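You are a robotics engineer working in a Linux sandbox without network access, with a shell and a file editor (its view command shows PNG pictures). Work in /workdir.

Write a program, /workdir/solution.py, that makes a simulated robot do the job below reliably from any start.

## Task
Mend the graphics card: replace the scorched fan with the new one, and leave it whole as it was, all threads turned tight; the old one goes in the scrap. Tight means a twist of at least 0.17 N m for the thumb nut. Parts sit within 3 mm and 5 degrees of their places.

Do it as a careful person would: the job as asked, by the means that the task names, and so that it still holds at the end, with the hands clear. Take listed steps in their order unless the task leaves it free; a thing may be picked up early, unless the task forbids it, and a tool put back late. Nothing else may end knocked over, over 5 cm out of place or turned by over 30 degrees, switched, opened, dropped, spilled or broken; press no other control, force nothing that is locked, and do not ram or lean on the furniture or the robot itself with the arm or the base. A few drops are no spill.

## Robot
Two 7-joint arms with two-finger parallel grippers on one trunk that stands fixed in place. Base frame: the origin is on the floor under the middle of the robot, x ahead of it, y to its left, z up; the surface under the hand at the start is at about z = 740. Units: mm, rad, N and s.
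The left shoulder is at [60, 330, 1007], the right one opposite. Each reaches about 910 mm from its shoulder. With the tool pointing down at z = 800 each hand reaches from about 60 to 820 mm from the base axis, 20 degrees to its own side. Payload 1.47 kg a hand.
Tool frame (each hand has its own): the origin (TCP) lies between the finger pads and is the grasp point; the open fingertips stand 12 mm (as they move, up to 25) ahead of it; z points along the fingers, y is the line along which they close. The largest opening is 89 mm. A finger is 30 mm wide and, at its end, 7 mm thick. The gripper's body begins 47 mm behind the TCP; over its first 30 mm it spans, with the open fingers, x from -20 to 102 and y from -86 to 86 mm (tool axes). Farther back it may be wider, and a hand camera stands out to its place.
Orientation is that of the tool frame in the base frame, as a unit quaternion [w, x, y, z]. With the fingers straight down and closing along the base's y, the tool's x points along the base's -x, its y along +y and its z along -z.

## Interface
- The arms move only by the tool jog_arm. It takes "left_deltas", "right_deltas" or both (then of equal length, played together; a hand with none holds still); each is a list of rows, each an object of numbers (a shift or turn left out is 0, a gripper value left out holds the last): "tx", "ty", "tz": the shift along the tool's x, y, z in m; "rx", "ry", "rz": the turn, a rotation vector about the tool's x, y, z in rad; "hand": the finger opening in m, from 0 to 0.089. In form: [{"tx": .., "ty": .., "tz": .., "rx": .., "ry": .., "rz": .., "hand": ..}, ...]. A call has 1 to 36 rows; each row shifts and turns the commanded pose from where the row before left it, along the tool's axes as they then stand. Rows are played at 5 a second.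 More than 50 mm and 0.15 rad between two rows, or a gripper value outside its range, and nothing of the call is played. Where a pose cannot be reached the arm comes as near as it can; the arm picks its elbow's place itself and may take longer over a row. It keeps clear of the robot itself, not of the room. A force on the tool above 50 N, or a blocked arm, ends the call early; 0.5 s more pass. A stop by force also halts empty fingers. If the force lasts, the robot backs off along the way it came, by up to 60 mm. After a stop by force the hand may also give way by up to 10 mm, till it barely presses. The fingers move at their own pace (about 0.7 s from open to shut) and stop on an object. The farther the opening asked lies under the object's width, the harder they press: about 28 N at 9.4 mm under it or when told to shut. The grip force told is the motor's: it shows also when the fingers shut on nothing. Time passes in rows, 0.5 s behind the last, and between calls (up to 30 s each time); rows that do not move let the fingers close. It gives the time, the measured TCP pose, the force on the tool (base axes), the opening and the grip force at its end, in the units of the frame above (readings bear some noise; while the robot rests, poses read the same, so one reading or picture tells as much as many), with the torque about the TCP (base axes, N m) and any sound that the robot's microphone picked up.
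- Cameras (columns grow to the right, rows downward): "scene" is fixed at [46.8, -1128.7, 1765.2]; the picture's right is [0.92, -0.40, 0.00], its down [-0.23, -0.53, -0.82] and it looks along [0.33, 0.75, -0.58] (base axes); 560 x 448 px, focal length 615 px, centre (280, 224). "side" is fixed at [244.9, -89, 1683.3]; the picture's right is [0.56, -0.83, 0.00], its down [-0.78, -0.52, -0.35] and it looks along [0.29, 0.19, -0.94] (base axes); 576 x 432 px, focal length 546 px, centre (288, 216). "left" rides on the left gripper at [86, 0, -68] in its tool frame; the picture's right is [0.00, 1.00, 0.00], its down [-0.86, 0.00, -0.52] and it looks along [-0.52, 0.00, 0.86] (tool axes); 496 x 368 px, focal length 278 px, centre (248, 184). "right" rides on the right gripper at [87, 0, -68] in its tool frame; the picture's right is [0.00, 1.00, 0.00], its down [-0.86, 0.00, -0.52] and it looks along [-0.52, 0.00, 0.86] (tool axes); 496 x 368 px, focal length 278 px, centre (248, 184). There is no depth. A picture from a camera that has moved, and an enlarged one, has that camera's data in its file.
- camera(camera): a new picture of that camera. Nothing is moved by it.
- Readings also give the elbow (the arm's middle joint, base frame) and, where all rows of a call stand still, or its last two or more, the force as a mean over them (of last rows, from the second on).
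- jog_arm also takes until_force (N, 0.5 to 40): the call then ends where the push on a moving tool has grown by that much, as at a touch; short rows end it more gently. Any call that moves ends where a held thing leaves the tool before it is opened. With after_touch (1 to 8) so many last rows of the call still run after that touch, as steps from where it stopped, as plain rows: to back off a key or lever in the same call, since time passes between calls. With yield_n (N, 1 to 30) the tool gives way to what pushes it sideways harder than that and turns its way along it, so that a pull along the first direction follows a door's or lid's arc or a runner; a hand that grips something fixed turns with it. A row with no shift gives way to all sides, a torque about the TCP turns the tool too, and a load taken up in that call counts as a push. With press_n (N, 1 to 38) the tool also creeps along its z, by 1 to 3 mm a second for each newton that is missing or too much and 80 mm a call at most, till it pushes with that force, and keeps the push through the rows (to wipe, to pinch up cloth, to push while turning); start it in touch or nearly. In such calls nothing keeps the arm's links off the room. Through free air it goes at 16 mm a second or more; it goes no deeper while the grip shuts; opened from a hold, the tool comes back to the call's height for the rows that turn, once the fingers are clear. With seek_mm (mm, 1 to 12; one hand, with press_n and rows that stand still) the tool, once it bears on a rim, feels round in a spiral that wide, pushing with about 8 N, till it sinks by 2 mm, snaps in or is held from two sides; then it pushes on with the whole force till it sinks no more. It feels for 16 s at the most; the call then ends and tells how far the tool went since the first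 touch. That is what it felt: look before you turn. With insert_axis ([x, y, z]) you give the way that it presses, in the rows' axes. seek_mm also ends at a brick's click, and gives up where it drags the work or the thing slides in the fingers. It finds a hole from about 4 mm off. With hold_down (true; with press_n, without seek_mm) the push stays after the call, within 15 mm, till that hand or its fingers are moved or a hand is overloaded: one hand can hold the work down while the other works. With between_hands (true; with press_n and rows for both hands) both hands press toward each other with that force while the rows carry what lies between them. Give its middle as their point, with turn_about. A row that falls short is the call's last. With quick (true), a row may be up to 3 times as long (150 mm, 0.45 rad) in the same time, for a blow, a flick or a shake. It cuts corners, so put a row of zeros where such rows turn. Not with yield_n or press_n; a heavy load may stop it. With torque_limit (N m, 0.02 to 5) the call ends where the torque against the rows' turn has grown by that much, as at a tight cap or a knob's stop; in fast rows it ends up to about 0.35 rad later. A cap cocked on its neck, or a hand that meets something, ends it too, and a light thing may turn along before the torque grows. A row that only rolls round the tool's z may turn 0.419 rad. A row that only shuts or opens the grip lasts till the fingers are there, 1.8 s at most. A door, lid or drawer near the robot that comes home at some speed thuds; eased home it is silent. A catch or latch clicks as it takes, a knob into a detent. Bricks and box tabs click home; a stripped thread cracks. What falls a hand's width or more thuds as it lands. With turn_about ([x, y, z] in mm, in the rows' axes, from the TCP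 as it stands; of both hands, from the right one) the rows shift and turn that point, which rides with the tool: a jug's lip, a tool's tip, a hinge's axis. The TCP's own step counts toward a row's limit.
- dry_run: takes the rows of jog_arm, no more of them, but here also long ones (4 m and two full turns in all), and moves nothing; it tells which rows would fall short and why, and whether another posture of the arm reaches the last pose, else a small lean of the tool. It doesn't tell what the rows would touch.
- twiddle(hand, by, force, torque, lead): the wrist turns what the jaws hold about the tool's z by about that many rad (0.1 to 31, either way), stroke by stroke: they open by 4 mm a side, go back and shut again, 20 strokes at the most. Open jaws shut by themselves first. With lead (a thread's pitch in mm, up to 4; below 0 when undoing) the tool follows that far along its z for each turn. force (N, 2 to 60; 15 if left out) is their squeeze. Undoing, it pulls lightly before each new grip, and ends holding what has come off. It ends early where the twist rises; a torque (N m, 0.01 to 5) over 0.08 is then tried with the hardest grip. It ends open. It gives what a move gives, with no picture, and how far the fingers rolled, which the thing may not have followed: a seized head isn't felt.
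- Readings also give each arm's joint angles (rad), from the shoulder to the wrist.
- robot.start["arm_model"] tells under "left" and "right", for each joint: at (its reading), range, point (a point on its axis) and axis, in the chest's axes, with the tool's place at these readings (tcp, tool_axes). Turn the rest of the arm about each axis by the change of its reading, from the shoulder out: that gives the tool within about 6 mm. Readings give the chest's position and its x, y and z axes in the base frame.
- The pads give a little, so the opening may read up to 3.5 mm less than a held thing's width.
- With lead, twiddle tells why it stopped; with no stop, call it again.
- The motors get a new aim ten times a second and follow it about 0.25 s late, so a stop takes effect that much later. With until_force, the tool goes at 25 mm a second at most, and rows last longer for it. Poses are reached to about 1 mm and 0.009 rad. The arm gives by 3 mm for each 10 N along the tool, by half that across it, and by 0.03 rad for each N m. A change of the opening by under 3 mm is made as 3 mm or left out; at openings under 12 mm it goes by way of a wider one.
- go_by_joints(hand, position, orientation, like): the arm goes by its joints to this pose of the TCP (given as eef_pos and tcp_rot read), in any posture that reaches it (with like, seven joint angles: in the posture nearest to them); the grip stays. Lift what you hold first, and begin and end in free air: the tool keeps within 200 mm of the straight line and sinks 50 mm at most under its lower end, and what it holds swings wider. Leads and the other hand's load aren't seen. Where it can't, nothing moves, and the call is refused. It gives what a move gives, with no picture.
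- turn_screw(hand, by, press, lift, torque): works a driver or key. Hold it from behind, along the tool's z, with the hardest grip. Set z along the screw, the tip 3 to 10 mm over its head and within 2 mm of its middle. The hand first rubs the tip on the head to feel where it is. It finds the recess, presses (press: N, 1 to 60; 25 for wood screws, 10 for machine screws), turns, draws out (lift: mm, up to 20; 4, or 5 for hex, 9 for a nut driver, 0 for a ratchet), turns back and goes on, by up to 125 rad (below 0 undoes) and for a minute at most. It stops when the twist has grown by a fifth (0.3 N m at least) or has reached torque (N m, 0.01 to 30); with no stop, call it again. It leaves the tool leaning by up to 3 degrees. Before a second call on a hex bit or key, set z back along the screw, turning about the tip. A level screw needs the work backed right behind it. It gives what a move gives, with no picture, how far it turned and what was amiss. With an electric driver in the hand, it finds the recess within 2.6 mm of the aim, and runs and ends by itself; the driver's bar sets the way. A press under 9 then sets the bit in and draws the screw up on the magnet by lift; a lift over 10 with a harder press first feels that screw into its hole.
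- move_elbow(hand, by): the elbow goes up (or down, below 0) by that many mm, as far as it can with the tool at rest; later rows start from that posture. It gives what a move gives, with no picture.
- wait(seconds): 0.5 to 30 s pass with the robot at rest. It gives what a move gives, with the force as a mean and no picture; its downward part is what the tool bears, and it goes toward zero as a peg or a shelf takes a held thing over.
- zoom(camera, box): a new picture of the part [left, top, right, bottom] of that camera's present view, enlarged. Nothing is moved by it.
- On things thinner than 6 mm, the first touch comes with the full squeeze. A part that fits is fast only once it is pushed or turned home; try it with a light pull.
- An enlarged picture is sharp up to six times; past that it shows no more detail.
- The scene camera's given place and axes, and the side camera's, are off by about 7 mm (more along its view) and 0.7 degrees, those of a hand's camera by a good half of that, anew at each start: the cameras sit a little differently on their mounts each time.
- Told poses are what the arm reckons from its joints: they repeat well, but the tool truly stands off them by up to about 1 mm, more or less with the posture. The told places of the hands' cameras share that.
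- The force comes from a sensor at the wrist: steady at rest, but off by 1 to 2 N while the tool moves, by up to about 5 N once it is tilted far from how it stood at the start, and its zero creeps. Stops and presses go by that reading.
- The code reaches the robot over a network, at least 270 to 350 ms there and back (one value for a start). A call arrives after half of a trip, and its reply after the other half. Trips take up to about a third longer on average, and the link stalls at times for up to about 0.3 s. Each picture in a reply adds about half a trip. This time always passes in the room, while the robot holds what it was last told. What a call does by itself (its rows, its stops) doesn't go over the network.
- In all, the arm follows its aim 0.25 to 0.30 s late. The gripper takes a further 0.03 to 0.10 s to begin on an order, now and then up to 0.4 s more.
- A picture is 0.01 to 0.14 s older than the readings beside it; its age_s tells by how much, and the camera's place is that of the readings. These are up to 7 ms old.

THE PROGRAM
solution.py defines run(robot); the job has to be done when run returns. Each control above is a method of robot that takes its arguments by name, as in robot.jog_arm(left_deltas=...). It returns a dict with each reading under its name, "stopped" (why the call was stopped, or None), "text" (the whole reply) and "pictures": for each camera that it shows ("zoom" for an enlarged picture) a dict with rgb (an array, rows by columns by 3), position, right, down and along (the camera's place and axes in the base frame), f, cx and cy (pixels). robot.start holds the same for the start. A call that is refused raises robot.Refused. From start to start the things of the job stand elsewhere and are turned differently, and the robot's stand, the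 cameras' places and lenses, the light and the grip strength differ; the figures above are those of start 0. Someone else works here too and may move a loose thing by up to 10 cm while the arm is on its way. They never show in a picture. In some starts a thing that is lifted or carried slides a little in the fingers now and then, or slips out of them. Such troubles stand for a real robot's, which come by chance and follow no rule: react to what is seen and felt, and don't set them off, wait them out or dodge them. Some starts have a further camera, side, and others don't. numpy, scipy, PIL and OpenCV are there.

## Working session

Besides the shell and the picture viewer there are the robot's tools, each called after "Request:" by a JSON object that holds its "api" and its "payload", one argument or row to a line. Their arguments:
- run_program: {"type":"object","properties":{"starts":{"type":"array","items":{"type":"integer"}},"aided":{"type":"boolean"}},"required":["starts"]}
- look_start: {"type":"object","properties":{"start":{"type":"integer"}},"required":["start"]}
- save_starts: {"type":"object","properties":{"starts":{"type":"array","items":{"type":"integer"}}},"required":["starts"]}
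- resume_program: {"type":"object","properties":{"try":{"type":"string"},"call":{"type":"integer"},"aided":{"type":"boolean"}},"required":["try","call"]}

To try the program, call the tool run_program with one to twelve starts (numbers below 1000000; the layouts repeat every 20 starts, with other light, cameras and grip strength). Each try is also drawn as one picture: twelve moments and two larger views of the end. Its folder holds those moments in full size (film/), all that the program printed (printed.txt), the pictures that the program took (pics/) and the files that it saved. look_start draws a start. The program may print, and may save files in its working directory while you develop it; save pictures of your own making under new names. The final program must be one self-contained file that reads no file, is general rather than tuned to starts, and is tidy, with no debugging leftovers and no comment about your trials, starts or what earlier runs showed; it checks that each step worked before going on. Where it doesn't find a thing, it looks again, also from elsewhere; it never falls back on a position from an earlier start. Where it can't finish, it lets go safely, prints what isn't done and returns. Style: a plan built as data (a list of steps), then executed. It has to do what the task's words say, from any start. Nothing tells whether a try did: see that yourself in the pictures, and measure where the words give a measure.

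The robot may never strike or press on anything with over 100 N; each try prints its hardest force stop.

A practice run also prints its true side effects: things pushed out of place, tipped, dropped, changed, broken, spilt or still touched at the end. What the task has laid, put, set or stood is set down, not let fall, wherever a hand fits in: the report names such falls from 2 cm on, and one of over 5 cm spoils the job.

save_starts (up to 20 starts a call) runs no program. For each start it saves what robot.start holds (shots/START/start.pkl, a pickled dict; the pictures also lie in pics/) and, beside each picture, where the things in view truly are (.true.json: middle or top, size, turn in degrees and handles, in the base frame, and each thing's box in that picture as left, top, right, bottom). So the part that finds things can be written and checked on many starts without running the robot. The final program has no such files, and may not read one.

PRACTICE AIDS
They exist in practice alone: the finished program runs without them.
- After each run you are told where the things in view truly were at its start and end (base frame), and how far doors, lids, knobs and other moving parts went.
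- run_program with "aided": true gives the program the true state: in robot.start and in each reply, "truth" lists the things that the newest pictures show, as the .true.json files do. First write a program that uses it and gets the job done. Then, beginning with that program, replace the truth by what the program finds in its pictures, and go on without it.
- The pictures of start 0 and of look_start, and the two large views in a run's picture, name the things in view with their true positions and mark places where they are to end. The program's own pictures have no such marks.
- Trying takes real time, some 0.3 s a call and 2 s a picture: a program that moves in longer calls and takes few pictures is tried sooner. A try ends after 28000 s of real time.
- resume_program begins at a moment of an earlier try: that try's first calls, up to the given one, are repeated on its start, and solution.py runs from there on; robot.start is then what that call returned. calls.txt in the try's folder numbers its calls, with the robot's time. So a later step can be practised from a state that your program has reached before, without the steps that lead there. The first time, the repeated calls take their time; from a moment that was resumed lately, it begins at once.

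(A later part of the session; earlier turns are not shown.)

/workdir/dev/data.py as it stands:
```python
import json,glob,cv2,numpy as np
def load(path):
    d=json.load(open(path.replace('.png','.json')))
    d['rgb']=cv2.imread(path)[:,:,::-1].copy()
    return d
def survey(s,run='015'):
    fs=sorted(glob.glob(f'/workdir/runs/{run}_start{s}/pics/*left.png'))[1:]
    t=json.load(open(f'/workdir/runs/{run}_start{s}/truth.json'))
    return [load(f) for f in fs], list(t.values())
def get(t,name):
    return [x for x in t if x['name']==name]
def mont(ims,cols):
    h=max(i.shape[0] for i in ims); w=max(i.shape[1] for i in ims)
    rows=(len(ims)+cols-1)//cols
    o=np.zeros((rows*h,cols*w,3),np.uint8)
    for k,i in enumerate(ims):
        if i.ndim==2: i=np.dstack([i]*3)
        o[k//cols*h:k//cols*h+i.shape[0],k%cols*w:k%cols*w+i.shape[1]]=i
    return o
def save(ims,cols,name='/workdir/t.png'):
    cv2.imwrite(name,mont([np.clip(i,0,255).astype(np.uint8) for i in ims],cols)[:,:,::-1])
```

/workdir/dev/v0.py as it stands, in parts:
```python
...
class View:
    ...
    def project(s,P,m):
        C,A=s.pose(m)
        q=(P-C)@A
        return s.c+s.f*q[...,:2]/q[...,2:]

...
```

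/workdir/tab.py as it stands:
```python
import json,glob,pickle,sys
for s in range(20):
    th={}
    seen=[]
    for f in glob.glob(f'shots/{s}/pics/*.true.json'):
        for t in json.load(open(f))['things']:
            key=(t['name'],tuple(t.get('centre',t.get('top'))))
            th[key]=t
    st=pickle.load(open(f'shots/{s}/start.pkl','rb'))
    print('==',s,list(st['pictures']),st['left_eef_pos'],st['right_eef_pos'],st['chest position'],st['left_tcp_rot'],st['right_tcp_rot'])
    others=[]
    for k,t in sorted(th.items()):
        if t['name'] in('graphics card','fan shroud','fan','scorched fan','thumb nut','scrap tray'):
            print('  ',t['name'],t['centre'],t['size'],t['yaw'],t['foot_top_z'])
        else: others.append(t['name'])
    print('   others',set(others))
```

```bash
cd /workdir && python3 - <<'E'
import pickle,numpy as np
np.set_printoptions(precision=3,suppress=True,linewidth=160)
for s in (0,1,5):
    d=pickle.load(open(f'shots/{s}/start.pkl','rb'))
    if s==0:
        print(d.keys())
        m=d['arm_model']['left']
        for k in m: print(k,np.array(m[k]))
    print(d['left_eef_pos'],d['right_eef_pos'],d['left_joint angles'],d['right_joint angles'],d['chest position'],list(d['pictures']),d['pictures']['left']['f'])
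print([round(pickle.load(open(f'shots/{s}/start.pkl','rb'))['pictures']['left']['f']) for s in range(20)])
for s in range(20):
    d=pickle.load(open(f'shots/{s}/start.pkl','rb'))
    print(s,d['left_eef_pos'],d['right_eef_pos'],d['left_joint angles'],d['pictures']['left']['rgb'].shape)
E
python3 tab.py
```

```text
dict_keys(['stopped', 'text', 'time_s', 'left_eef_pos', 'left_tcp_rot', 'left_wrist_force', 'left_ft_torque', 'left_grip_width', 'left_finger_force', 'left_joint angles', 'left_elbow', 'right_eef_pos', 'right_tcp_rot', 'right_wrist_force', 'right_ft_torque', 'right_grip_width', 'right_finger_force', 'right_joint angles', 'right_elbow', 'chest position', 'chest axes', 'pictures', 'arm_model'])
at [ 0.308 -0.515 -0.077  2.218 -0.038  1.437 -2.895]
range [[-3.054  3.054]
 [-2.025  2.059]
 [-3.054  3.054]
 [-0.052  3.159]
 [-3.054  3.054]
 [-1.658  3.107]
 [-3.054  3.054]]
point [[ 60.  330.    0. ]
 [ 60.  330.    0. ]
 [-77.4 373.7 255.1]
 [-32.8 363.7 280.8]
 [307.2 281.3 311.8]
 [307.2 281.3 311.8]
 [380.9 262.7 214.8]]
axis [[ 0.     0.    -1.   ]
 [ 0.303  0.953  0.   ]
 [ 0.469 -0.149 -0.871]
 [ 0.239  0.97  -0.038]
 [-0.961  0.242  0.134]
 [ 0.244  0.97  -0.   ]
 [ 0.     0.     1.   ]]
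slides [False False False False False False False]
tcp [380.8 262.7  65. ]
tool_axes [[-1.    -0.001  0.   ]
 [-0.001  1.    -0.   ]
 [-0.    -0.    -1.   ]]
[380.8, 262.7, 1072.1] [528.5, -33.1, 989.0] [0.309, -0.515, -0.077, 2.218, -0.038, 1.436, -2.894] [0.185, 0.297, 0.442, 1.63, -0.133, 1.243, -2.489] [0.1, -0.1, 1006.9] ['scene', 'right', 'left', 'side'] 277.5
[411.4, 340.6, 1086.3] [527.5, -15.3, 1006.3] [-1.063, -0.644, 0.728, 2.091, 0.41, 1.562, 2.695] [0.215, 0.328, 0.456, 1.543, -0.148, 1.306, -2.454] [0.1, -0.1, 1007.2] ['scene', 'right', 'left', 'side'] 277.5
[370.0, 277.8, 1091.4] [452.5, -97.8, 1025.2] [-0.805, -0.752, 0.627, 2.164, 0.414, 1.621, 2.845] [0.532, -0.077, 0.002, 1.958, 0.0, 1.26, -2.608] [-0.3, 0.2, 1007.0] ['scene', 'right', 'left', 'side'] 277.5
[278, 278, 278, 278, 278, 278, 278, 278, 278, 278, 278, 278, 278, 278, 278, 278, 278, 278, 278, 278]
0 [380.8, 262.7, 1072.1] [528.5, -33.1, 989.0] [0.309, -0.515, -0.077, 2.218, -0.038, 1.436, -2.894] (368, 496, 3)
1 [411.4, 340.6, 1086.3] [527.5, -15.3, 1006.3] [-1.063, -0.644, 0.728, 2.091, 0.41, 1.562, 2.695] (368, 496, 3)
2 [501.7, 364.6, 1026.9] [456.5, -77.8, 989.5] [-1.527, -0.478, 1.216, 1.977, 0.457, 1.365, 2.69] (368, 496, 3)
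3 [388.9, 250.8, 1050.7] [459.3, -62.0, 987.7] [0.332, -0.482, -0.075, 2.255, -0.037, 1.367, -2.869] (368, 496, 3)
4 [458.9, 322.7, 1073.9] [385.7, -69.5, 1069.0] [-0.997, -0.435, 0.815, 2.004, 0.314, 1.452, 2.873] (368, 496, 3)
5 [370.0, 277.8, 1091.4] [452.5, -97.8, 1025.2] [-0.805, -0.752, 0.627, 2.164, 0.414, 1.621, 2.845] (368, 496, 3)
6 [466.6, 367.8, 998.7] [517.7, -72.2, 1046.6] [-1.086, -0.37, 0.878, 2.175, 0.3, 1.223, 2.794] (368, 496, 3)
7 [444.7, 294.8, 1019.3] [522.8, -96.8, 1027.4] [0.908, -0.419, -0.695, 2.197, -0.276, 1.285, -2.805] (368, 496, 3)
8 [388.2, 252.0, 1066.2] [436.3, -153.5, 1014.9] [0.353, -0.483, -0.093, 2.211, -0.044, 1.412, -2.864] (368, 496, 3)
9 [425.7, 339.6, 1079.7] [477.2, -111.6, 1006.0] [-0.848, -0.499, 0.628, 2.082, 0.286, 1.477, 2.836] (368, 496, 3)
10 [418.5, 271.2, 1072.3] [389.3, -43.9, 1073.2] [0.881, -0.48, -0.56, 2.115, -0.25, 1.445, -2.737] (368, 496, 3)
11 [495.0, 359.1, 1032.0] [390.2, -37.4, 1050.5] [-1.494, -0.51, 1.176, 1.986, 0.475, 1.391, 2.679] (368, 496, 3)
12 [467.7, 376.2, 1016.4] [461.5, -28.4, 1080.8] [-0.59, -0.25, 0.431, 2.135, 0.11, 1.237, 2.934] (368, 496, 3)
13 [378.9, 266.6, 1065.5] [442.3, -135.8, 990.6] [0.143, -0.524, 0.042, 2.244, 0.017, 1.419, -2.965] (368, 496, 3)
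14 [403.7, 225.5, 1042.0] [450.3, -106.1, 1025.6] [0.459, -0.412, -0.134, 2.224, -0.058, 1.326, -2.794] (368, 496, 3)
15 [484.7, 438.1, 1055.9] [504.2, -16.8, 1066.0] [-1.173, -0.22, 0.831, 1.937, 0.168, 1.354, 2.752] (368, 496, 3)
16 [444.3, 461.8, 994.2] [462.5, -8.6, 994.0] [-1.218, -0.339, 0.796, 2.196, 0.257, 1.197, 2.594] (368, 496, 3)
17 [419.0, 331.0, 1021.3] [461.9, -28.4, 1020.4] [-0.991, -0.616, 0.78, 2.258, 0.428, 1.368, 2.738] (368, 496, 3)
18 [461.7, 267.9, 1017.2] [456.7, -73.8, 1039.4] [0.572, -0.258, -0.377, 2.145, -0.099, 1.241, -2.901] (368, 496, 3)
19 [434.5, 309.4, 1038.3] [459.4, -56.7, 1010.9] [-1.127, -0.658, 0.899, 2.157, 0.503, 1.452, 2.728] (368, 496, 3)
== 0 ['scene', 'right', 'left', 'side'] [380.8, 262.7, 1072.1] [528.5, -33.1, 989.0] [0.1, -0.1, 1006.9] [0.0, -0.001, 1.0, 0.0] [0.0, 0.0, 1.0, 0.0]
   fan [499.0, 89.0, 778.0] [84.0, 84.0, 21.0] -100.0 [768.0, 789.0]
   fan [545.0, 372.0, 750.0] [84.0, 84.0, 21.0] 153.0 [740.0, 761.0]
   fan shroud [508.0, 136.0, 784.0] [206.0, 104.0, 36.0] -100.0 [766.0, 802.0]
   graphics card [506.0, 137.0, 769.0] [212.0, 116.0, 59.0] -100.0 [740.0, 799.0]
   scorched fan [516.0, 182.0, 778.0] [84.0, 84.0, 21.0] -100.0 [768.0, 789.0]
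   scrap tray [550.0, -98.0, 750.0] [125.0, 125.0, 20.0] -72.0 [740.0, 760.0]
   thumb nut [466.0, 143.0, 794.0] [24.0, 24.0, 16.0] -100.0 [786.0, 802.0]
   thumb nut [549.0, 128.0, 794.0] [24.0, 24.0, 16.0] -100.0 [786.0, 802.0]
   others {'scrap', 'gold knob', 'key switch'}
== 1 ['scene', 'right', 'left', 'side'] [411.4, 340.6, 1086.3] [527.5, -15.3, 1006.3] [0.1, -0.1, 1007.2] [0.0, -0.001, 1.0, 0.0] [0.0, 0.0, 1.0, 0.0]
   fan [554.0, 159.0, 778.0] [84.0, 84.0, 21.0] -91.0 [768.0, 789.0]
   fan [566.0, 420.0, 750.0] [84.0, 84.0, 21.0] -20.0 [740.0, 761.0]
   fan shroud [556.0, 206.0, 784.0] [206.0, 104.0, 36.0] -91.0 [766.0, 802.0]
   graphics card [554.0, 207.0, 769.0] [212.0, 116.0, 59.0] -91.0 [740.0, 799.0]
   scorched fan [557.0, 253.0, 778.0] [84.0, 84.0, 21.0] -91.0 [768.0, 789.0]
   scrap tray [544.0, -12.0, 750.0] [125.0, 125.0, 20.0] -103.0 [740.0, 760.0]
   thumb nut [514.0, 207.0, 794.0] [24.0, 24.0, 16.0] -91.0 [786.0, 802.0]
   thumb nut [598.0, 205.0, 794.0] [24.0, 24.0, 16.0] -91.0 [786.0, 802.0]
   others {'scrap', 'keypad circuit board', 'key switch'}
== 2 ['scene', 'right', 'left', 'side'] [501.7, 364.6, 1026.9] [456.5, -77.8, 989.5] [-0.1, 0.0, 1007.1] [0.0, 0.0, 1.0, 0.0] [0.001, 0.0, 1.0, 0.001]
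   fan [602.0, 348.0, 750.0] [84.0, 84.0, 21.0] 166.0 [740.0, 761.0]
   fan [638.0, 69.0, 778.0] [84.0, 84.0, 21.0] -87.0 [768.0, 789.0]
   fan shroud [635.0, 116.0, 784.0] [206.0, 104.0, 36.0] -87.0 [766.0, 802.0]
   graphics card [633.0, 116.0, 769.0] [212.0, 116.0, 59.0] -87.0 [740.0, 799.0]
   scorched fan [633.0, 163.0, 778.0] [84.0, 84.0, 21.0] -87.0 [768.0, 789.0]
   scrap tray [485.0, -19.0, 750.0] [125.0, 125.0, 20.0] -94.0 [740.0, 760.0]
   thumb nut [593.0, 114.0, 794.0] [24.0, 24.0, 16.0] -87.0 [786.0, 802.0]
   thumb nut [677.0, 118.0, 794.0] [24.0, 24.0, 16.0] -87.0 [786.0, 802.0]
   others {'scrap', 'keypad circuit board', 'key switch'}
== 3 ['scene', 'right', 'left', 'side'] [388.9, 250.8, 1050.7] [459.3, -62.0, 987.7] [-0.0, 0.1, 1007.0] [0.0, -0.001, 1.0, 0.0] [0.0, 0.0, 1.0, 0.0]
   fan [599.0, 337.0, 750.0] [84.0, 84.0, 21.0] -174.0 [740.0, 761.0]
   fan [688.0, 82.0, 778.0] [84.0, 84.0, 21.0] -100.0 [768.0, 789.0]
   fan shroud [696.0, 129.0, 784.0] [206.0, 104.0, 36.0] -100.0 [766.0, 802.0]
   graphics card [694.0, 130.0, 769.0] [212.0, 116.0, 59.0] -100.0 [740.0, 799.0]
   scorched fan [704.0, 175.0, 778.0] [84.0, 84.0, 21.0] -100.0 [768.0, 789.0]
   scrap tray [593.0, -96.0, 750.0] [125.0, 125.0, 20.0] -120.0 [740.0, 760.0]
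   thumb nut [655.0, 136.0, 794.0] [24.0, 24.0, 16.0] -100.0 [786.0, 802.0]
   thumb nut [738.0, 122.0, 794.0] [24.0, 24.0, 16.0] -100.0 [786.0, 802.0]
   others {'scrap', 'keypad circuit board', 'key switch'}
== 4 ['scene', 'right', 'left', 'side'] [458.9, 322.7, 1073.9] [385.7, -69.5, 1069.0] [-0.1, -0.0, 1007.0] [0.0, 0.0, 1.0, 0.0] [0.0, 0.001, 1.0, 0.0]
   fan [537.0, 96.0, 778.0] [84.0, 84.0, 21.0] -60.0 [768.0, 789.0]
   fan [555.0, 378.0, 750.0] [84.0, 84.0, 21.0] 144.0 [740.0, 761.0]
   fan shroud [513.0, 137.0, 784.0] [206.0, 104.0, 36.0] -60.0 [766.0, 802.0]
   graphics card [511.0, 136.0, 769.0] [212.0, 116.0, 59.0] -60.0 [740.0, 799.0]
   scorched fan [490.0, 178.0, 778.0] [84.0, 84.0, 21.0] -60.0 [768.0, 789.0]
   scrap tray [599.0, -95.0, 750.0] [125.0, 125.0, 20.0] -80.0 [740.0, 760.0]
   thumb nut [477.0, 116.0, 794.0] [24.0, 24.0, 16.0] -60.0 [786.0, 802.0]
   thumb nut [550.0, 158.0, 794.0] [24.0, 24.0, 16.0] -60.0 [786.0, 802.0]
   others {'scrap', 'keypad circuit board', 'key switch'}
== 5 ['scene', 'right', 'left', 'side'] [370.0, 277.8, 1091.4] [452.5, -97.8, 1025.2] [-0.3, 0.2, 1007.0] [0.0, 0.0, 1.0, 0.0] [0.0, 0.0, 1.0, 0.0]
   fan [561.0, 129.0, 778.0] [84.0, 84.0, 21.0] -111.0 [768.0, 789.0]
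   fan [783.0, 117.0, 750.0] [84.0, 84.0, 21.0] 103.0 [740.0, 761.0]
   fan shroud [578.0, 173.0, 784.0] [206.0, 104.0, 36.0] -111.0 [766.0, 802.0]
   graphics card [577.0, 175.0, 769.0] [212.0, 116.0, 59.0] -111.0 [740.0, 799.0]
   scorched fan [595.0, 217.0, 778.0] [84.0, 84.0, 21.0] -111.0 [768.0, 789.0]
   scrap tray [606.0, -54.0, 750.0] [125.0, 125.0, 20.0] -111.0 [740.0, 760.0]
   thumb nut [539.0, 188.0, 794.0] [24.0, 24.0, 16.0] -111.0 [786.0, 802.0]
   thumb nut [617.0, 158.0, 794.0] [24.0, 24.0, 16.0] -111.0 [786.0, 802.0]
   others {'scrap', 'keypad circuit board', 'key switch'}
== 6 ['scene', 'right', 'left', 'side'] [466.6, 367.8, 998.7] [517.7, -72.2, 1046.6] [0.0, -0.1, 1006.9] [0.0, 0.0, 1.0, 0.001] [0.0, 0.0, 1.0, 0.0]
   fan [416.0, 146.0, 778.0] [84.0, 84.0, 21.0] -95.0 [768.0, 789.0]
   fan [570.0, 193.0, 750.0] [84.0, 84.0, 21.0] 118.0 [740.0, 761.0]
   fan shroud [420.0, 193.0, 784.0] [206.0, 104.0, 36.0] -95.0 [766.0, 802.0]
   graphics card [418.0, 194.0, 769.0] [212.0, 116.0, 59.0] -95.0 [740.0, 799.0]
   scorched fan [425.0, 240.0, 778.0] [84.0, 84.0, 21.0] -95.0 [768.0, 789.0]
   scrap tray [490.0, -62.0, 750.0] [125.0, 125.0, 20.0] -72.0 [740.0, 760.0]
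   thumb nut [378.0, 197.0, 794.0] [24.0, 24.0, 16.0] -95.0 [786.0, 802.0]
   thumb nut [462.0, 189.0, 794.0] [24.0, 24.0, 16.0] -95.0 [786.0, 802.0]
   others {'scrap', 'gold knob', 'key switch'}
== 7 ['scene', 'right', 'left', 'side'] [444.7, 294.8, 1019.3] [522.8, -96.8, 1027.4] [0.2, 0.0, 1007.0] [0.001, 0.0, 1.0, 0.0] [0.0, 0.0, 1.0, 0.0]
   fan [641.0, 136.0, 778.0] [84.0, 84.0, 21.0] -55.0 [768.0, 789.0]
   fan [720.0, 385.0, 750.0] [84.0, 84.0, 21.0] 15.0 [740.0, 761.0]
   fan shroud [614.0, 175.0, 784.0] [206.0, 104.0, 36.0] -55.0 [766.0, 802.0]
   graphics card [612.0, 174.0, 769.0] [212.0, 116.0, 59.0] -55.0 [740.0, 799.0]
   scorched fan [586.0, 213.0, 778.0] [84.0, 84.0, 21.0] -55.0 [768.0, 789.0]
   scrap tray [563.0, -50.0, 750.0] [125.0, 125.0, 20.0] -58.0 [740.0, 760.0]
   thumb nut [579.0, 150.0, 794.0] [24.0, 24.0, 16.0] -55.0 [786.0, 802.0]
   thumb nut [648.0, 199.0, 794.0] [24.0, 24.0, 16.0] -55.0 [786.0, 802.0]
   others {'scrap', 'keypad circuit board', 'board rest', 'key switch'}
== 8 ['scene', 'right', 'left', 'side'] [388.2, 252.0, 1066.2] [436.3, -153.5, 1014.9] [-0.0, 0.3, 1007.0] [0.0, -0.001, 1.0, 0.0] [0.0, -0.001, 1.0, 0.0]
   fan [556.0, 94.0, 750.0] [84.0, 84.0, 21.0] 21.0 [740.0, 761.0]
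   fan [708.0, 81.0, 778.0] [84.0, 84.0, 21.0] -90.0 [768.0, 789.0]
   fan shroud [708.0, 128.0, 784.0] [206.0, 104.0, 36.0] -90.0 [766.0, 802.0]
   graphics card [706.0, 129.0, 769.0] [212.0, 116.0, 59.0] -90.0 [740.0, 799.0]
   scorched fan [707.0, 175.0, 778.0] [84.0, 84.0, 21.0] -90.0 [768.0, 789.0]
   scrap tray [597.0, -124.0, 750.0] [125.0, 125.0, 20.0] -94.0 [740.0, 760.0]
   thumb nut [666.0, 127.0, 794.0] [24.0, 24.0, 16.0] -90.0 [786.0, 802.0]
   thumb nut [750.0, 128.0, 794.0] [24.0, 24.0, 16.0] -90.0 [786.0, 802.0]
   others {'scrap', 'keypad circuit board', 'key switch'}
== 9 ['scene', 'right', 'left', 'side'] [425.7, 339.6, 1079.7] [477.2, -111.6, 1006.0] [-0.1, -0.0, 1006.9] [0.0, 0.0, 1.0, 0.0] [0.0, 0.0, 1.0, 0.0]
   fan [487.0, 69.0, 778.0] [84.0, 84.0, 21.0] -85.0 [768.0, 789.0]
   fan [628.0, 147.0, 750.0] [84.0, 84.0, 21.0] 78.0 [740.0, 761.0]
   fan shroud [483.0, 116.0, 784.0] [206.0, 104.0, 36.0] -85.0 [766.0, 802.0]
   graphics card [481.0, 117.0, 769.0] [212.0, 116.0, 59.0] -85.0 [740.0, 799.0]
   scorched fan [478.0, 163.0, 778.0] [84.0, 84.0, 21.0] -85.0 [768.0, 789.0]
   scrap tray [589.0, -103.0, 750.0] [125.0, 125.0, 20.0] -68.0 [740.0, 760.0]
   thumb nut [441.0, 112.0, 794.0] [24.0, 24.0, 16.0] -85.0 [786.0, 802.0]
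   thumb nut [525.0, 120.0, 794.0] [24.0, 24.0, 16.0] -85.0 [786.0, 802.0]
   others {'scrap', 'keypad circuit board', 'key switch'}
== 10 ['scene', 'right', 'left', 'side'] [418.5, 271.2, 1072.3] [389.3, -43.9, 1073.2] [-0.0, 0.0, 1007.0] [0.0, 0.0, 1.0, 0.0] [-0.001, 0.001, 1.0, 0.0]
   fan [517.0, 219.0, 750.0] [84.0, 84.0, 21.0] 129.0 [740.0, 761.0]
   fan [706.0, 166.0, 778.0] [84.0, 84.0, 21.0] -95.0 [768.0, 789.0]
   fan shroud [710.0, 213.0, 784.0] [206.0, 104.0, 36.0] -95.0 [766.0, 802.0]
   graphics card [708.0, 214.0, 769.0] [212.0, 116.0, 59.0] -95.0 [740.0, 799.0]
   scorched fan [714.0, 260.0, 778.0] [84.0, 84.0, 21.0] -95.0 [768.0, 789.0]
   scrap tray [541.0, -54.0, 750.0] [125.0, 125.0, 20.0] -79.0 [740.0, 760.0]
   thumb nut [668.0, 217.0, 794.0] [24.0, 24.0, 16.0] -95.0 [786.0, 802.0]
   thumb nut [751.0, 210.0, 794.0] [24.0, 24.0, 16.0] -95.0 [786.0, 802.0]
   others {'scrap', 'keypad circuit board', 'key switch'}
== 11 ['scene', 'right', 'left', 'side'] [495.0, 359.1, 1032.0] [390.2, -37.4, 1050.5] [0.0, 0.0, 1007.1] [-0.001, 0.001, 1.0, 0.0] [0.0, 0.0, 1.0, 0.0]
   fan [489.0, 103.0, 778.0] [84.0, 84.0, 21.0] -88.0 [768.0, 789.0]
   fan [497.0, 357.0, 750.0] [84.0, 84.0, 21.0] -125.0 [740.0, 761.0]
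   fan shroud [488.0, 150.0, 784.0] [206.0, 104.0, 36.0] -88.0 [766.0, 802.0]
   graphics card [486.0, 151.0, 769.0] [212.0, 116.0, 59.0] -88.0 [740.0, 799.0]
   scorched fan [486.0, 197.0, 778.0] [84.0, 84.0, 21.0] -88.0 [768.0, 789.0]
   scrap tray [440.0, -59.0, 750.0] [125.0, 125.0, 20.0] -79.0 [740.0, 760.0]
   thumb nut [446.0, 148.0, 794.0] [24.0, 24.0, 16.0] -88.0 [786.0, 802.0]
   thumb nut [530.0, 151.0, 794.0] [24.0, 24.0, 16.0] -88.0 [786.0, 802.0]
   others {'scrap', 'keypad circuit board', 'key switch'}
== 12 ['scene', 'right', 'left', 'side'] [467.7, 376.2, 1016.4] [461.5, -28.4, 1080.8] [-0.2, -0.1, 1007.0] [0.0, 0.001, 1.0, 0.0] [0.001, 0.0, 1.0, 0.0]
   fan [407.0, 196.0, 750.0] [84.0, 84.0, 21.0] 61.0 [740.0, 761.0]
   fan [570.0, 96.0, 778.0] [84.0, 84.0, 21.0] -91.0 [768.0, 789.0]
   fan shroud [571.0, 143.0, 784.0] [206.0, 104.0, 36.0] -91.0 [766.0, 802.0]
   graphics card [569.0, 144.0, 769.0] [212.0, 116.0, 59.0] -91.0 [740.0, 799.0]
   scorched fan [572.0, 190.0, 778.0] [84.0, 84.0, 21.0] -91.0 [768.0, 789.0]
   scrap tray [395.0, 9.0, 750.0] [125.0, 125.0, 20.0] -8.0 [740.0, 760.0]
   thumb nut [529.0, 144.0, 794.0] [24.0, 24.0, 16.0] -91.0 [786.0, 802.0]
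   thumb nut [613.0, 143.0, 794.0] [24.0, 24.0, 16.0] -91.0 [786.0, 802.0]
   others {'scrap', 'gold knob', 'key switch', 'leaflet'}
== 13 ['scene', 'right', 'left', 'side'] [378.9, 266.6, 1065.5] [442.3, -135.8, 990.6] [-0.1, 0.1, 1007.1] [0.001, 0.0, 1.0, 0.002] [0.0, 0.0, 1.0, 0.0]
   fan [531.0, 79.0, 778.0] [84.0, 84.0, 21.0] -109.0 [768.0, 789.0]
   fan [705.0, 91.0, 750.0] [84.0, 84.0, 21.0] 173.0 [740.0, 761.0]
   fan shroud [547.0, 123.0, 784.0] [206.0, 104.0, 36.0] -109.0 [766.0, 802.0]
   graphics card [545.0, 125.0, 769.0] [212.0, 116.0, 59.0] -109.0 [740.0, 799.0]
   scorched fan [563.0, 167.0, 778.0] [84.0, 84.0, 21.0] -109.0 [768.0, 789.0]
   scrap tray [521.0, -88.0, 750.0] [125.0, 125.0, 20.0] -94.0 [740.0, 760.0]
   thumb nut [507.0, 137.0, 794.0] [24.0, 24.0, 16.0] -109.0 [786.0, 802.0]
   thumb nut [586.0, 109.0, 794.0] [24.0, 24.0, 16.0] -109.0 [786.0, 802.0]
   others {'scrap', 'keypad circuit board', 'key switch'}
== 14 ['scene', 'right', 'left', 'side'] [403.7, 225.5, 1042.0] [450.3, -106.1, 1025.6] [-0.0, 0.1, 1007.0] [0.0, 0.001, 1.0, 0.001] [0.0, 0.0, 1.0, 0.0]
   fan [646.0, 49.0, 778.0] [84.0, 84.0, 21.0] -87.0 [768.0, 789.0]
   fan [651.0, 325.0, 750.0] [84.0, 84.0, 21.0] 64.0 [740.0, 761.0]
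   fan shroud [644.0, 96.0, 784.0] [206.0, 104.0, 36.0] -87.0 [766.0, 802.0]
   graphics card [642.0, 97.0, 769.0] [212.0, 116.0, 59.0] -87.0 [740.0, 799.0]
   scorched fan [641.0, 143.0, 778.0] [84.0, 84.0, 21.0] -87.0 [768.0, 789.0]
   scrap tray [562.0, -125.0, 750.0] [125.0, 125.0, 20.0] -90.0 [740.0, 760.0]
   thumb nut [602.0, 94.0, 794.0] [24.0, 24.0, 16.0] -87.0 [786.0, 802.0]
   thumb nut [686.0, 98.0, 794.0] [24.0, 24.0, 16.0] -87.0 [786.0, 802.0]
   others {'scrap', 'keypad circuit board', 'key switch'}
== 15 ['scene', 'right', 'left', 'side'] [484.7, 438.1, 1055.9] [504.2, -16.8, 1066.0] [0.2, 0.2, 1007.0] [0.001, 0.0, 1.0, 0.0] [0.001, 0.0, 1.0, 0.001]
   fan [564.0, 157.0, 778.0] [84.0, 84.0, 21.0] -89.0 [768.0, 789.0]
   fan [625.0, 404.0, 750.0] [84.0, 84.0, 21.0] -174.0 [740.0, 761.0]
   fan shroud [564.0, 204.0, 784.0] [206.0, 104.0, 36.0] -89.0 [766.0, 802.0]
   graphics card [562.0, 205.0, 769.0] [212.0, 116.0, 59.0] -89.0 [740.0, 799.0]
   scorched fan [563.0, 251.0, 778.0] [84.0, 84.0, 21.0] -89.0 [768.0, 789.0]
   scrap tray [717.0, 41.0, 750.0] [125.0, 125.0, 20.0] -87.0 [740.0, 760.0]
   thumb nut [522.0, 204.0, 794.0] [24.0, 24.0, 16.0] -89.0 [786.0, 802.0]
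   thumb nut [606.0, 205.0, 794.0] [24.0, 24.0, 16.0] -89.0 [786.0, 802.0]
   others {'scrap', 'keypad circuit board', 'key switch'}
== 16 ['scene', 'right', 'left', 'side'] [444.3, 461.8, 994.2] [462.5, -8.6, 994.0] [-0.1, -0.0, 1006.9] [0.0, 0.0, 1.0, 0.0] [-0.002, 0.002, 1.0, 0.001]
   fan [433.0, 150.0, 778.0] [84.0, 84.0, 21.0] -92.0 [768.0, 789.0]
   fan [593.0, 220.0, 750.0] [84.0, 84.0, 21.0] -111.0 [740.0, 761.0]
   fan shroud [435.0, 197.0, 784.0] [206.0, 104.0, 36.0] -92.0 [766.0, 802.0]
   graphics card [433.0, 198.0, 769.0] [212.0, 116.0, 59.0] -92.0 [740.0, 799.0]
   scorched fan [437.0, 244.0, 778.0] [84.0, 84.0, 21.0] -92.0 [768.0, 789.0]
   scrap tray [622.0, 59.0, 750.0] [125.0, 125.0, 20.0] -38.0 [740.0, 760.0]
   thumb nut [393.0, 199.0, 794.0] [24.0, 24.0, 16.0] -92.0 [786.0, 802.0]
   thumb nut [477.0, 196.0, 794.0] [24.0, 24.0, 16.0] -92.0 [786.0, 802.0]
   others {'scrap', 'keypad circuit board', 'key switch'}
== 17 ['scene', 'right', 'left', 'side'] [419.0, 331.0, 1021.3] [461.9, -28.4, 1020.4] [-0.1, -0.1, 1007.0] [0.0, 0.0, 1.0, 0.0] [-0.001, 0.001, 1.0, 0.002]
   fan [493.0, 417.0, 750.0] [84.0, 84.0, 21.0] -125.0 [740.0, 761.0]
   fan [547.0, 133.0, 778.0] [84.0, 84.0, 21.0] -80.0 [768.0, 789.0]
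   fan shroud [538.0, 179.0, 784.0] [206.0, 104.0, 36.0] -80.0 [766.0, 802.0]
   graphics card [536.0, 179.0, 769.0] [212.0, 116.0, 59.0] -80.0 [740.0, 799.0]
   scorched fan [530.0, 225.0, 778.0] [84.0, 84.0, 21.0] -80.0 [768.0, 789.0]
   scrap tray [498.0, -48.0, 750.0] [125.0, 125.0, 20.0] -80.0 [740.0, 760.0]
   thumb nut [497.0, 171.0, 794.0] [24.0, 24.0, 16.0] -80.0 [786.0, 802.0]
   thumb nut [579.0, 186.0, 794.0] [24.0, 24.0, 16.0] -80.0 [786.0, 802.0]
   others {'scrap', 'keypad circuit board', 'key switch'}
== 18 ['scene', 'right', 'left', 'side'] [461.7, 267.9, 1017.2] [456.7, -73.8, 1039.4] [-0.1, -0.0, 1007.1] [0.0, -0.001, 1.0, 0.0] [0.0, -0.001, 1.0, -0.001]
   fan [566.0, 70.0, 778.0] [84.0, 84.0, 21.0] -103.0 [768.0, 789.0]
   fan [687.0, 374.0, 750.0] [84.0, 84.0, 21.0] 114.0 [740.0, 761.0]
   fan shroud [576.0, 116.0, 784.0] [206.0, 104.0, 36.0] -103.0 [766.0, 802.0]
   graphics card [574.0, 117.0, 769.0] [212.0, 116.0, 59.0] -103.0 [740.0, 799.0]
   scorched fan [587.0, 162.0, 778.0] [84.0, 84.0, 21.0] -103.0 [768.0, 789.0]
   scrap tray [689.0, -123.0, 750.0] [125.0, 125.0, 20.0] -90.0 [740.0, 760.0]
   thumb nut [535.0, 125.0, 794.0] [24.0, 24.0, 16.0] -103.0 [786.0, 802.0]
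   thumb nut [617.0, 107.0, 794.0] [24.0, 24.0, 16.0] -103.0 [786.0, 802.0]
   others {'scrap', 'keypad circuit board', 'board rest', 'key switch'}
== 19 ['scene', 'right', 'left', 'side'] [434.5, 309.4, 1038.3] [459.4, -56.7, 1010.9] [0.2, -0.1, 1007.0] [0.0, 0.0, 1.0, 0.0] [0.0, 0.0, 1.0, 0.0]
   fan [561.0, 148.0, 778.0] [84.0, 84.0, 21.0] -131.0 [768.0, 789.0]
   fan [713.0, 385.0, 750.0] [84.0, 84.0, 21.0] -84.0 [740.0, 761.0]
   fan shroud [592.0, 183.0, 784.0] [206.0, 104.0, 36.0] -131.0 [766.0, 802.0]
   graphics card [591.0, 185.0, 769.0] [212.0, 116.0, 59.0] -131.0 [740.0, 799.0]
   scorched fan [623.0, 218.0, 778.0] [84.0, 84.0, 21.0] -131.0 [768.0, 789.0]
   scrap tray [660.0, -46.0, 750.0] [125.0, 125.0, 20.0] -110.0 [740.0, 760.0]
   thumb nut [561.0, 211.0, 794.0] [24.0, 24.0, 16.0] -131.0 [786.0, 802.0]
   thumb nut [624.0, 155.0, 794.0] [24.0, 24.0, 16.0] -131.0 [786.0, 802.0]
   others {'scrap', 'keypad circuit board', 'key switch'}
```

```bash
cd /workdir/dev && cat > o1.py <<'E'
from data import *; from v0 import *
def ortho(v,z,m=np.zeros(6)):
    X,Y=np.meshgrid(np.arange(950,250,-2.),np.arange(650,-350,-2.),indexing='ij')
    uv=v.project(np.dstack([X,Y,0*X+z]),m).astype(np.float32)
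    return cv2.remap(v.rgb,uv[...,0],uv[...,1],cv2.INTER_LINEAR)
ims=[]
for s in (21,22,26,29):
    pics,tr=survey(s)
    v=View(pics[0])
    L=np.log(cv2.GaussianBlur(v.rgb,(0,0),1)+4)
    rg=L[...,0]-L[...,1]; bg=L[...,2]-L[...,1]
    sel=(rg>.08)&(rg<.45)&(bg<-.15)&(bg>-.7)
    w=np.median(rg[sel]),np.median(bg[sel]),np.median(L[...,1][sel])
    ims+= [v.rgb,128+300*(rg-w[0]),128+300*(bg-w[1]),128+100*(L[...,1]-w[2])]
for s in range(20,30):
    pics,tr=survey(s)
    o=[]
    for p in (pics[0],pics[1],pics[2],pics[3],pics[4]):
        v=View(p)
        L=np.log(cv2.GaussianBlur(v.rgb,(0,0),1)+4)
        rg=L[...,0]-L[...,1]; bg=L[...,2]-L[...,1]
        sel=(rg>.08)&(rg<.45)&(bg<-.15)&(bg>-.7)
        o.append(np.round([np.median(rg[sel]),np.median(bg[sel]),np.median(v.rgb[...,1][sel])],2).tolist())
    print(s,o)
save(ims,4)
E
python3 o1.py
```

```text
20 [[0.15000000596046448, -0.27000001072883606, 98.0], [0.15000000596046448, -0.25999999046325684, 112.0], [0.1599999964237213, -0.27000001072883606, 86.0], [0.1599999964237213, -0.27000001072883606, 82.0], [0.1599999964237213, -0.27000001072883606, 92.0]]
21 [[0.1599999964237213, -0.2800000011920929, 107.0], [0.1599999964237213, -0.2800000011920929, 106.0], [0.15000000596046448, -0.25999999046325684, 88.0], [0.1599999964237213, -0.2800000011920929, 80.0], [0.17000000178813934, -0.30000001192092896, 84.0]]
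22 [[0.17000000178813934, -0.23999999463558197, 103.0], [0.17000000178813934, -0.25, 103.0], [0.17000000178813934, -0.23999999463558197, 82.0], [0.17000000178813934, -0.25, 82.0], [0.17000000178813934, -0.25, 86.0]]
23 [[0.1599999964237213, -0.27000001072883606, 96.0], [0.1599999964237213, -0.27000001072883606, 112.0], [0.15000000596046448, -0.25, 92.0], [0.17000000178813934, -0.27000001072883606, 90.0], [0.1599999964237213, -0.27000001072883606, 85.0]]
24 [[0.12999999523162842, -0.25, 93.0], [0.12999999523162842, -0.25, 104.0], [0.12999999523162842, -0.25, 92.0], [0.12999999523162842, -0.25, 80.0], [0.14000000059604645, -0.25, 87.0]]
25 [[0.1599999964237213, -0.28999999165534973, 89.0], [0.15000000596046448, -0.28999999165534973, 100.0], [0.15000000596046448, -0.25999999046325684, 75.0], [0.15000000596046448, -0.25999999046325684, 81.0], [0.17000000178813934, -0.30000001192092896, 88.0]]
26 [[0.12999999523162842, -0.30000001192092896, 90.0], [0.12999999523162842, -0.30000001192092896, 106.0], [0.12999999523162842, -0.30000001192092896, 96.0], [0.12999999523162842, -0.30000001192092896, 85.0], [0.14000000059604645, -0.3199999928474426, 83.0]]
27 [[0.20000000298023224, -0.30000001192092896, 101.0], [0.20000000298023224, -0.30000001192092896, 113.0], [0.1899999976158142, -0.28999999165534973, 107.0], [0.20000000298023224, -0.30000001192092896, 105.0], [0.20999999344348907, -0.3100000023841858, 93.0]]
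28 [[0.10999999940395355, -0.23999999463558197, 94.0], [0.10999999940395355, -0.23999999463558197, 94.0], [0.10000000149011612, -0.23999999463558197, 76.0], [0.10999999940395355, -0.25, 84.0], [0.10999999940395355, -0.23999999463558197, 77.0]]
29 [[0.17000000178813934, -0.23000000417232513, 79.0], [0.17000000178813934, -0.23000000417232513, 93.0], [0.17000000178813934, -0.23000000417232513, 78.0], [0.17000000178813934, -0.23000000417232513, 74.0], [0.18000000715255737, -0.25, 79.0]]
```

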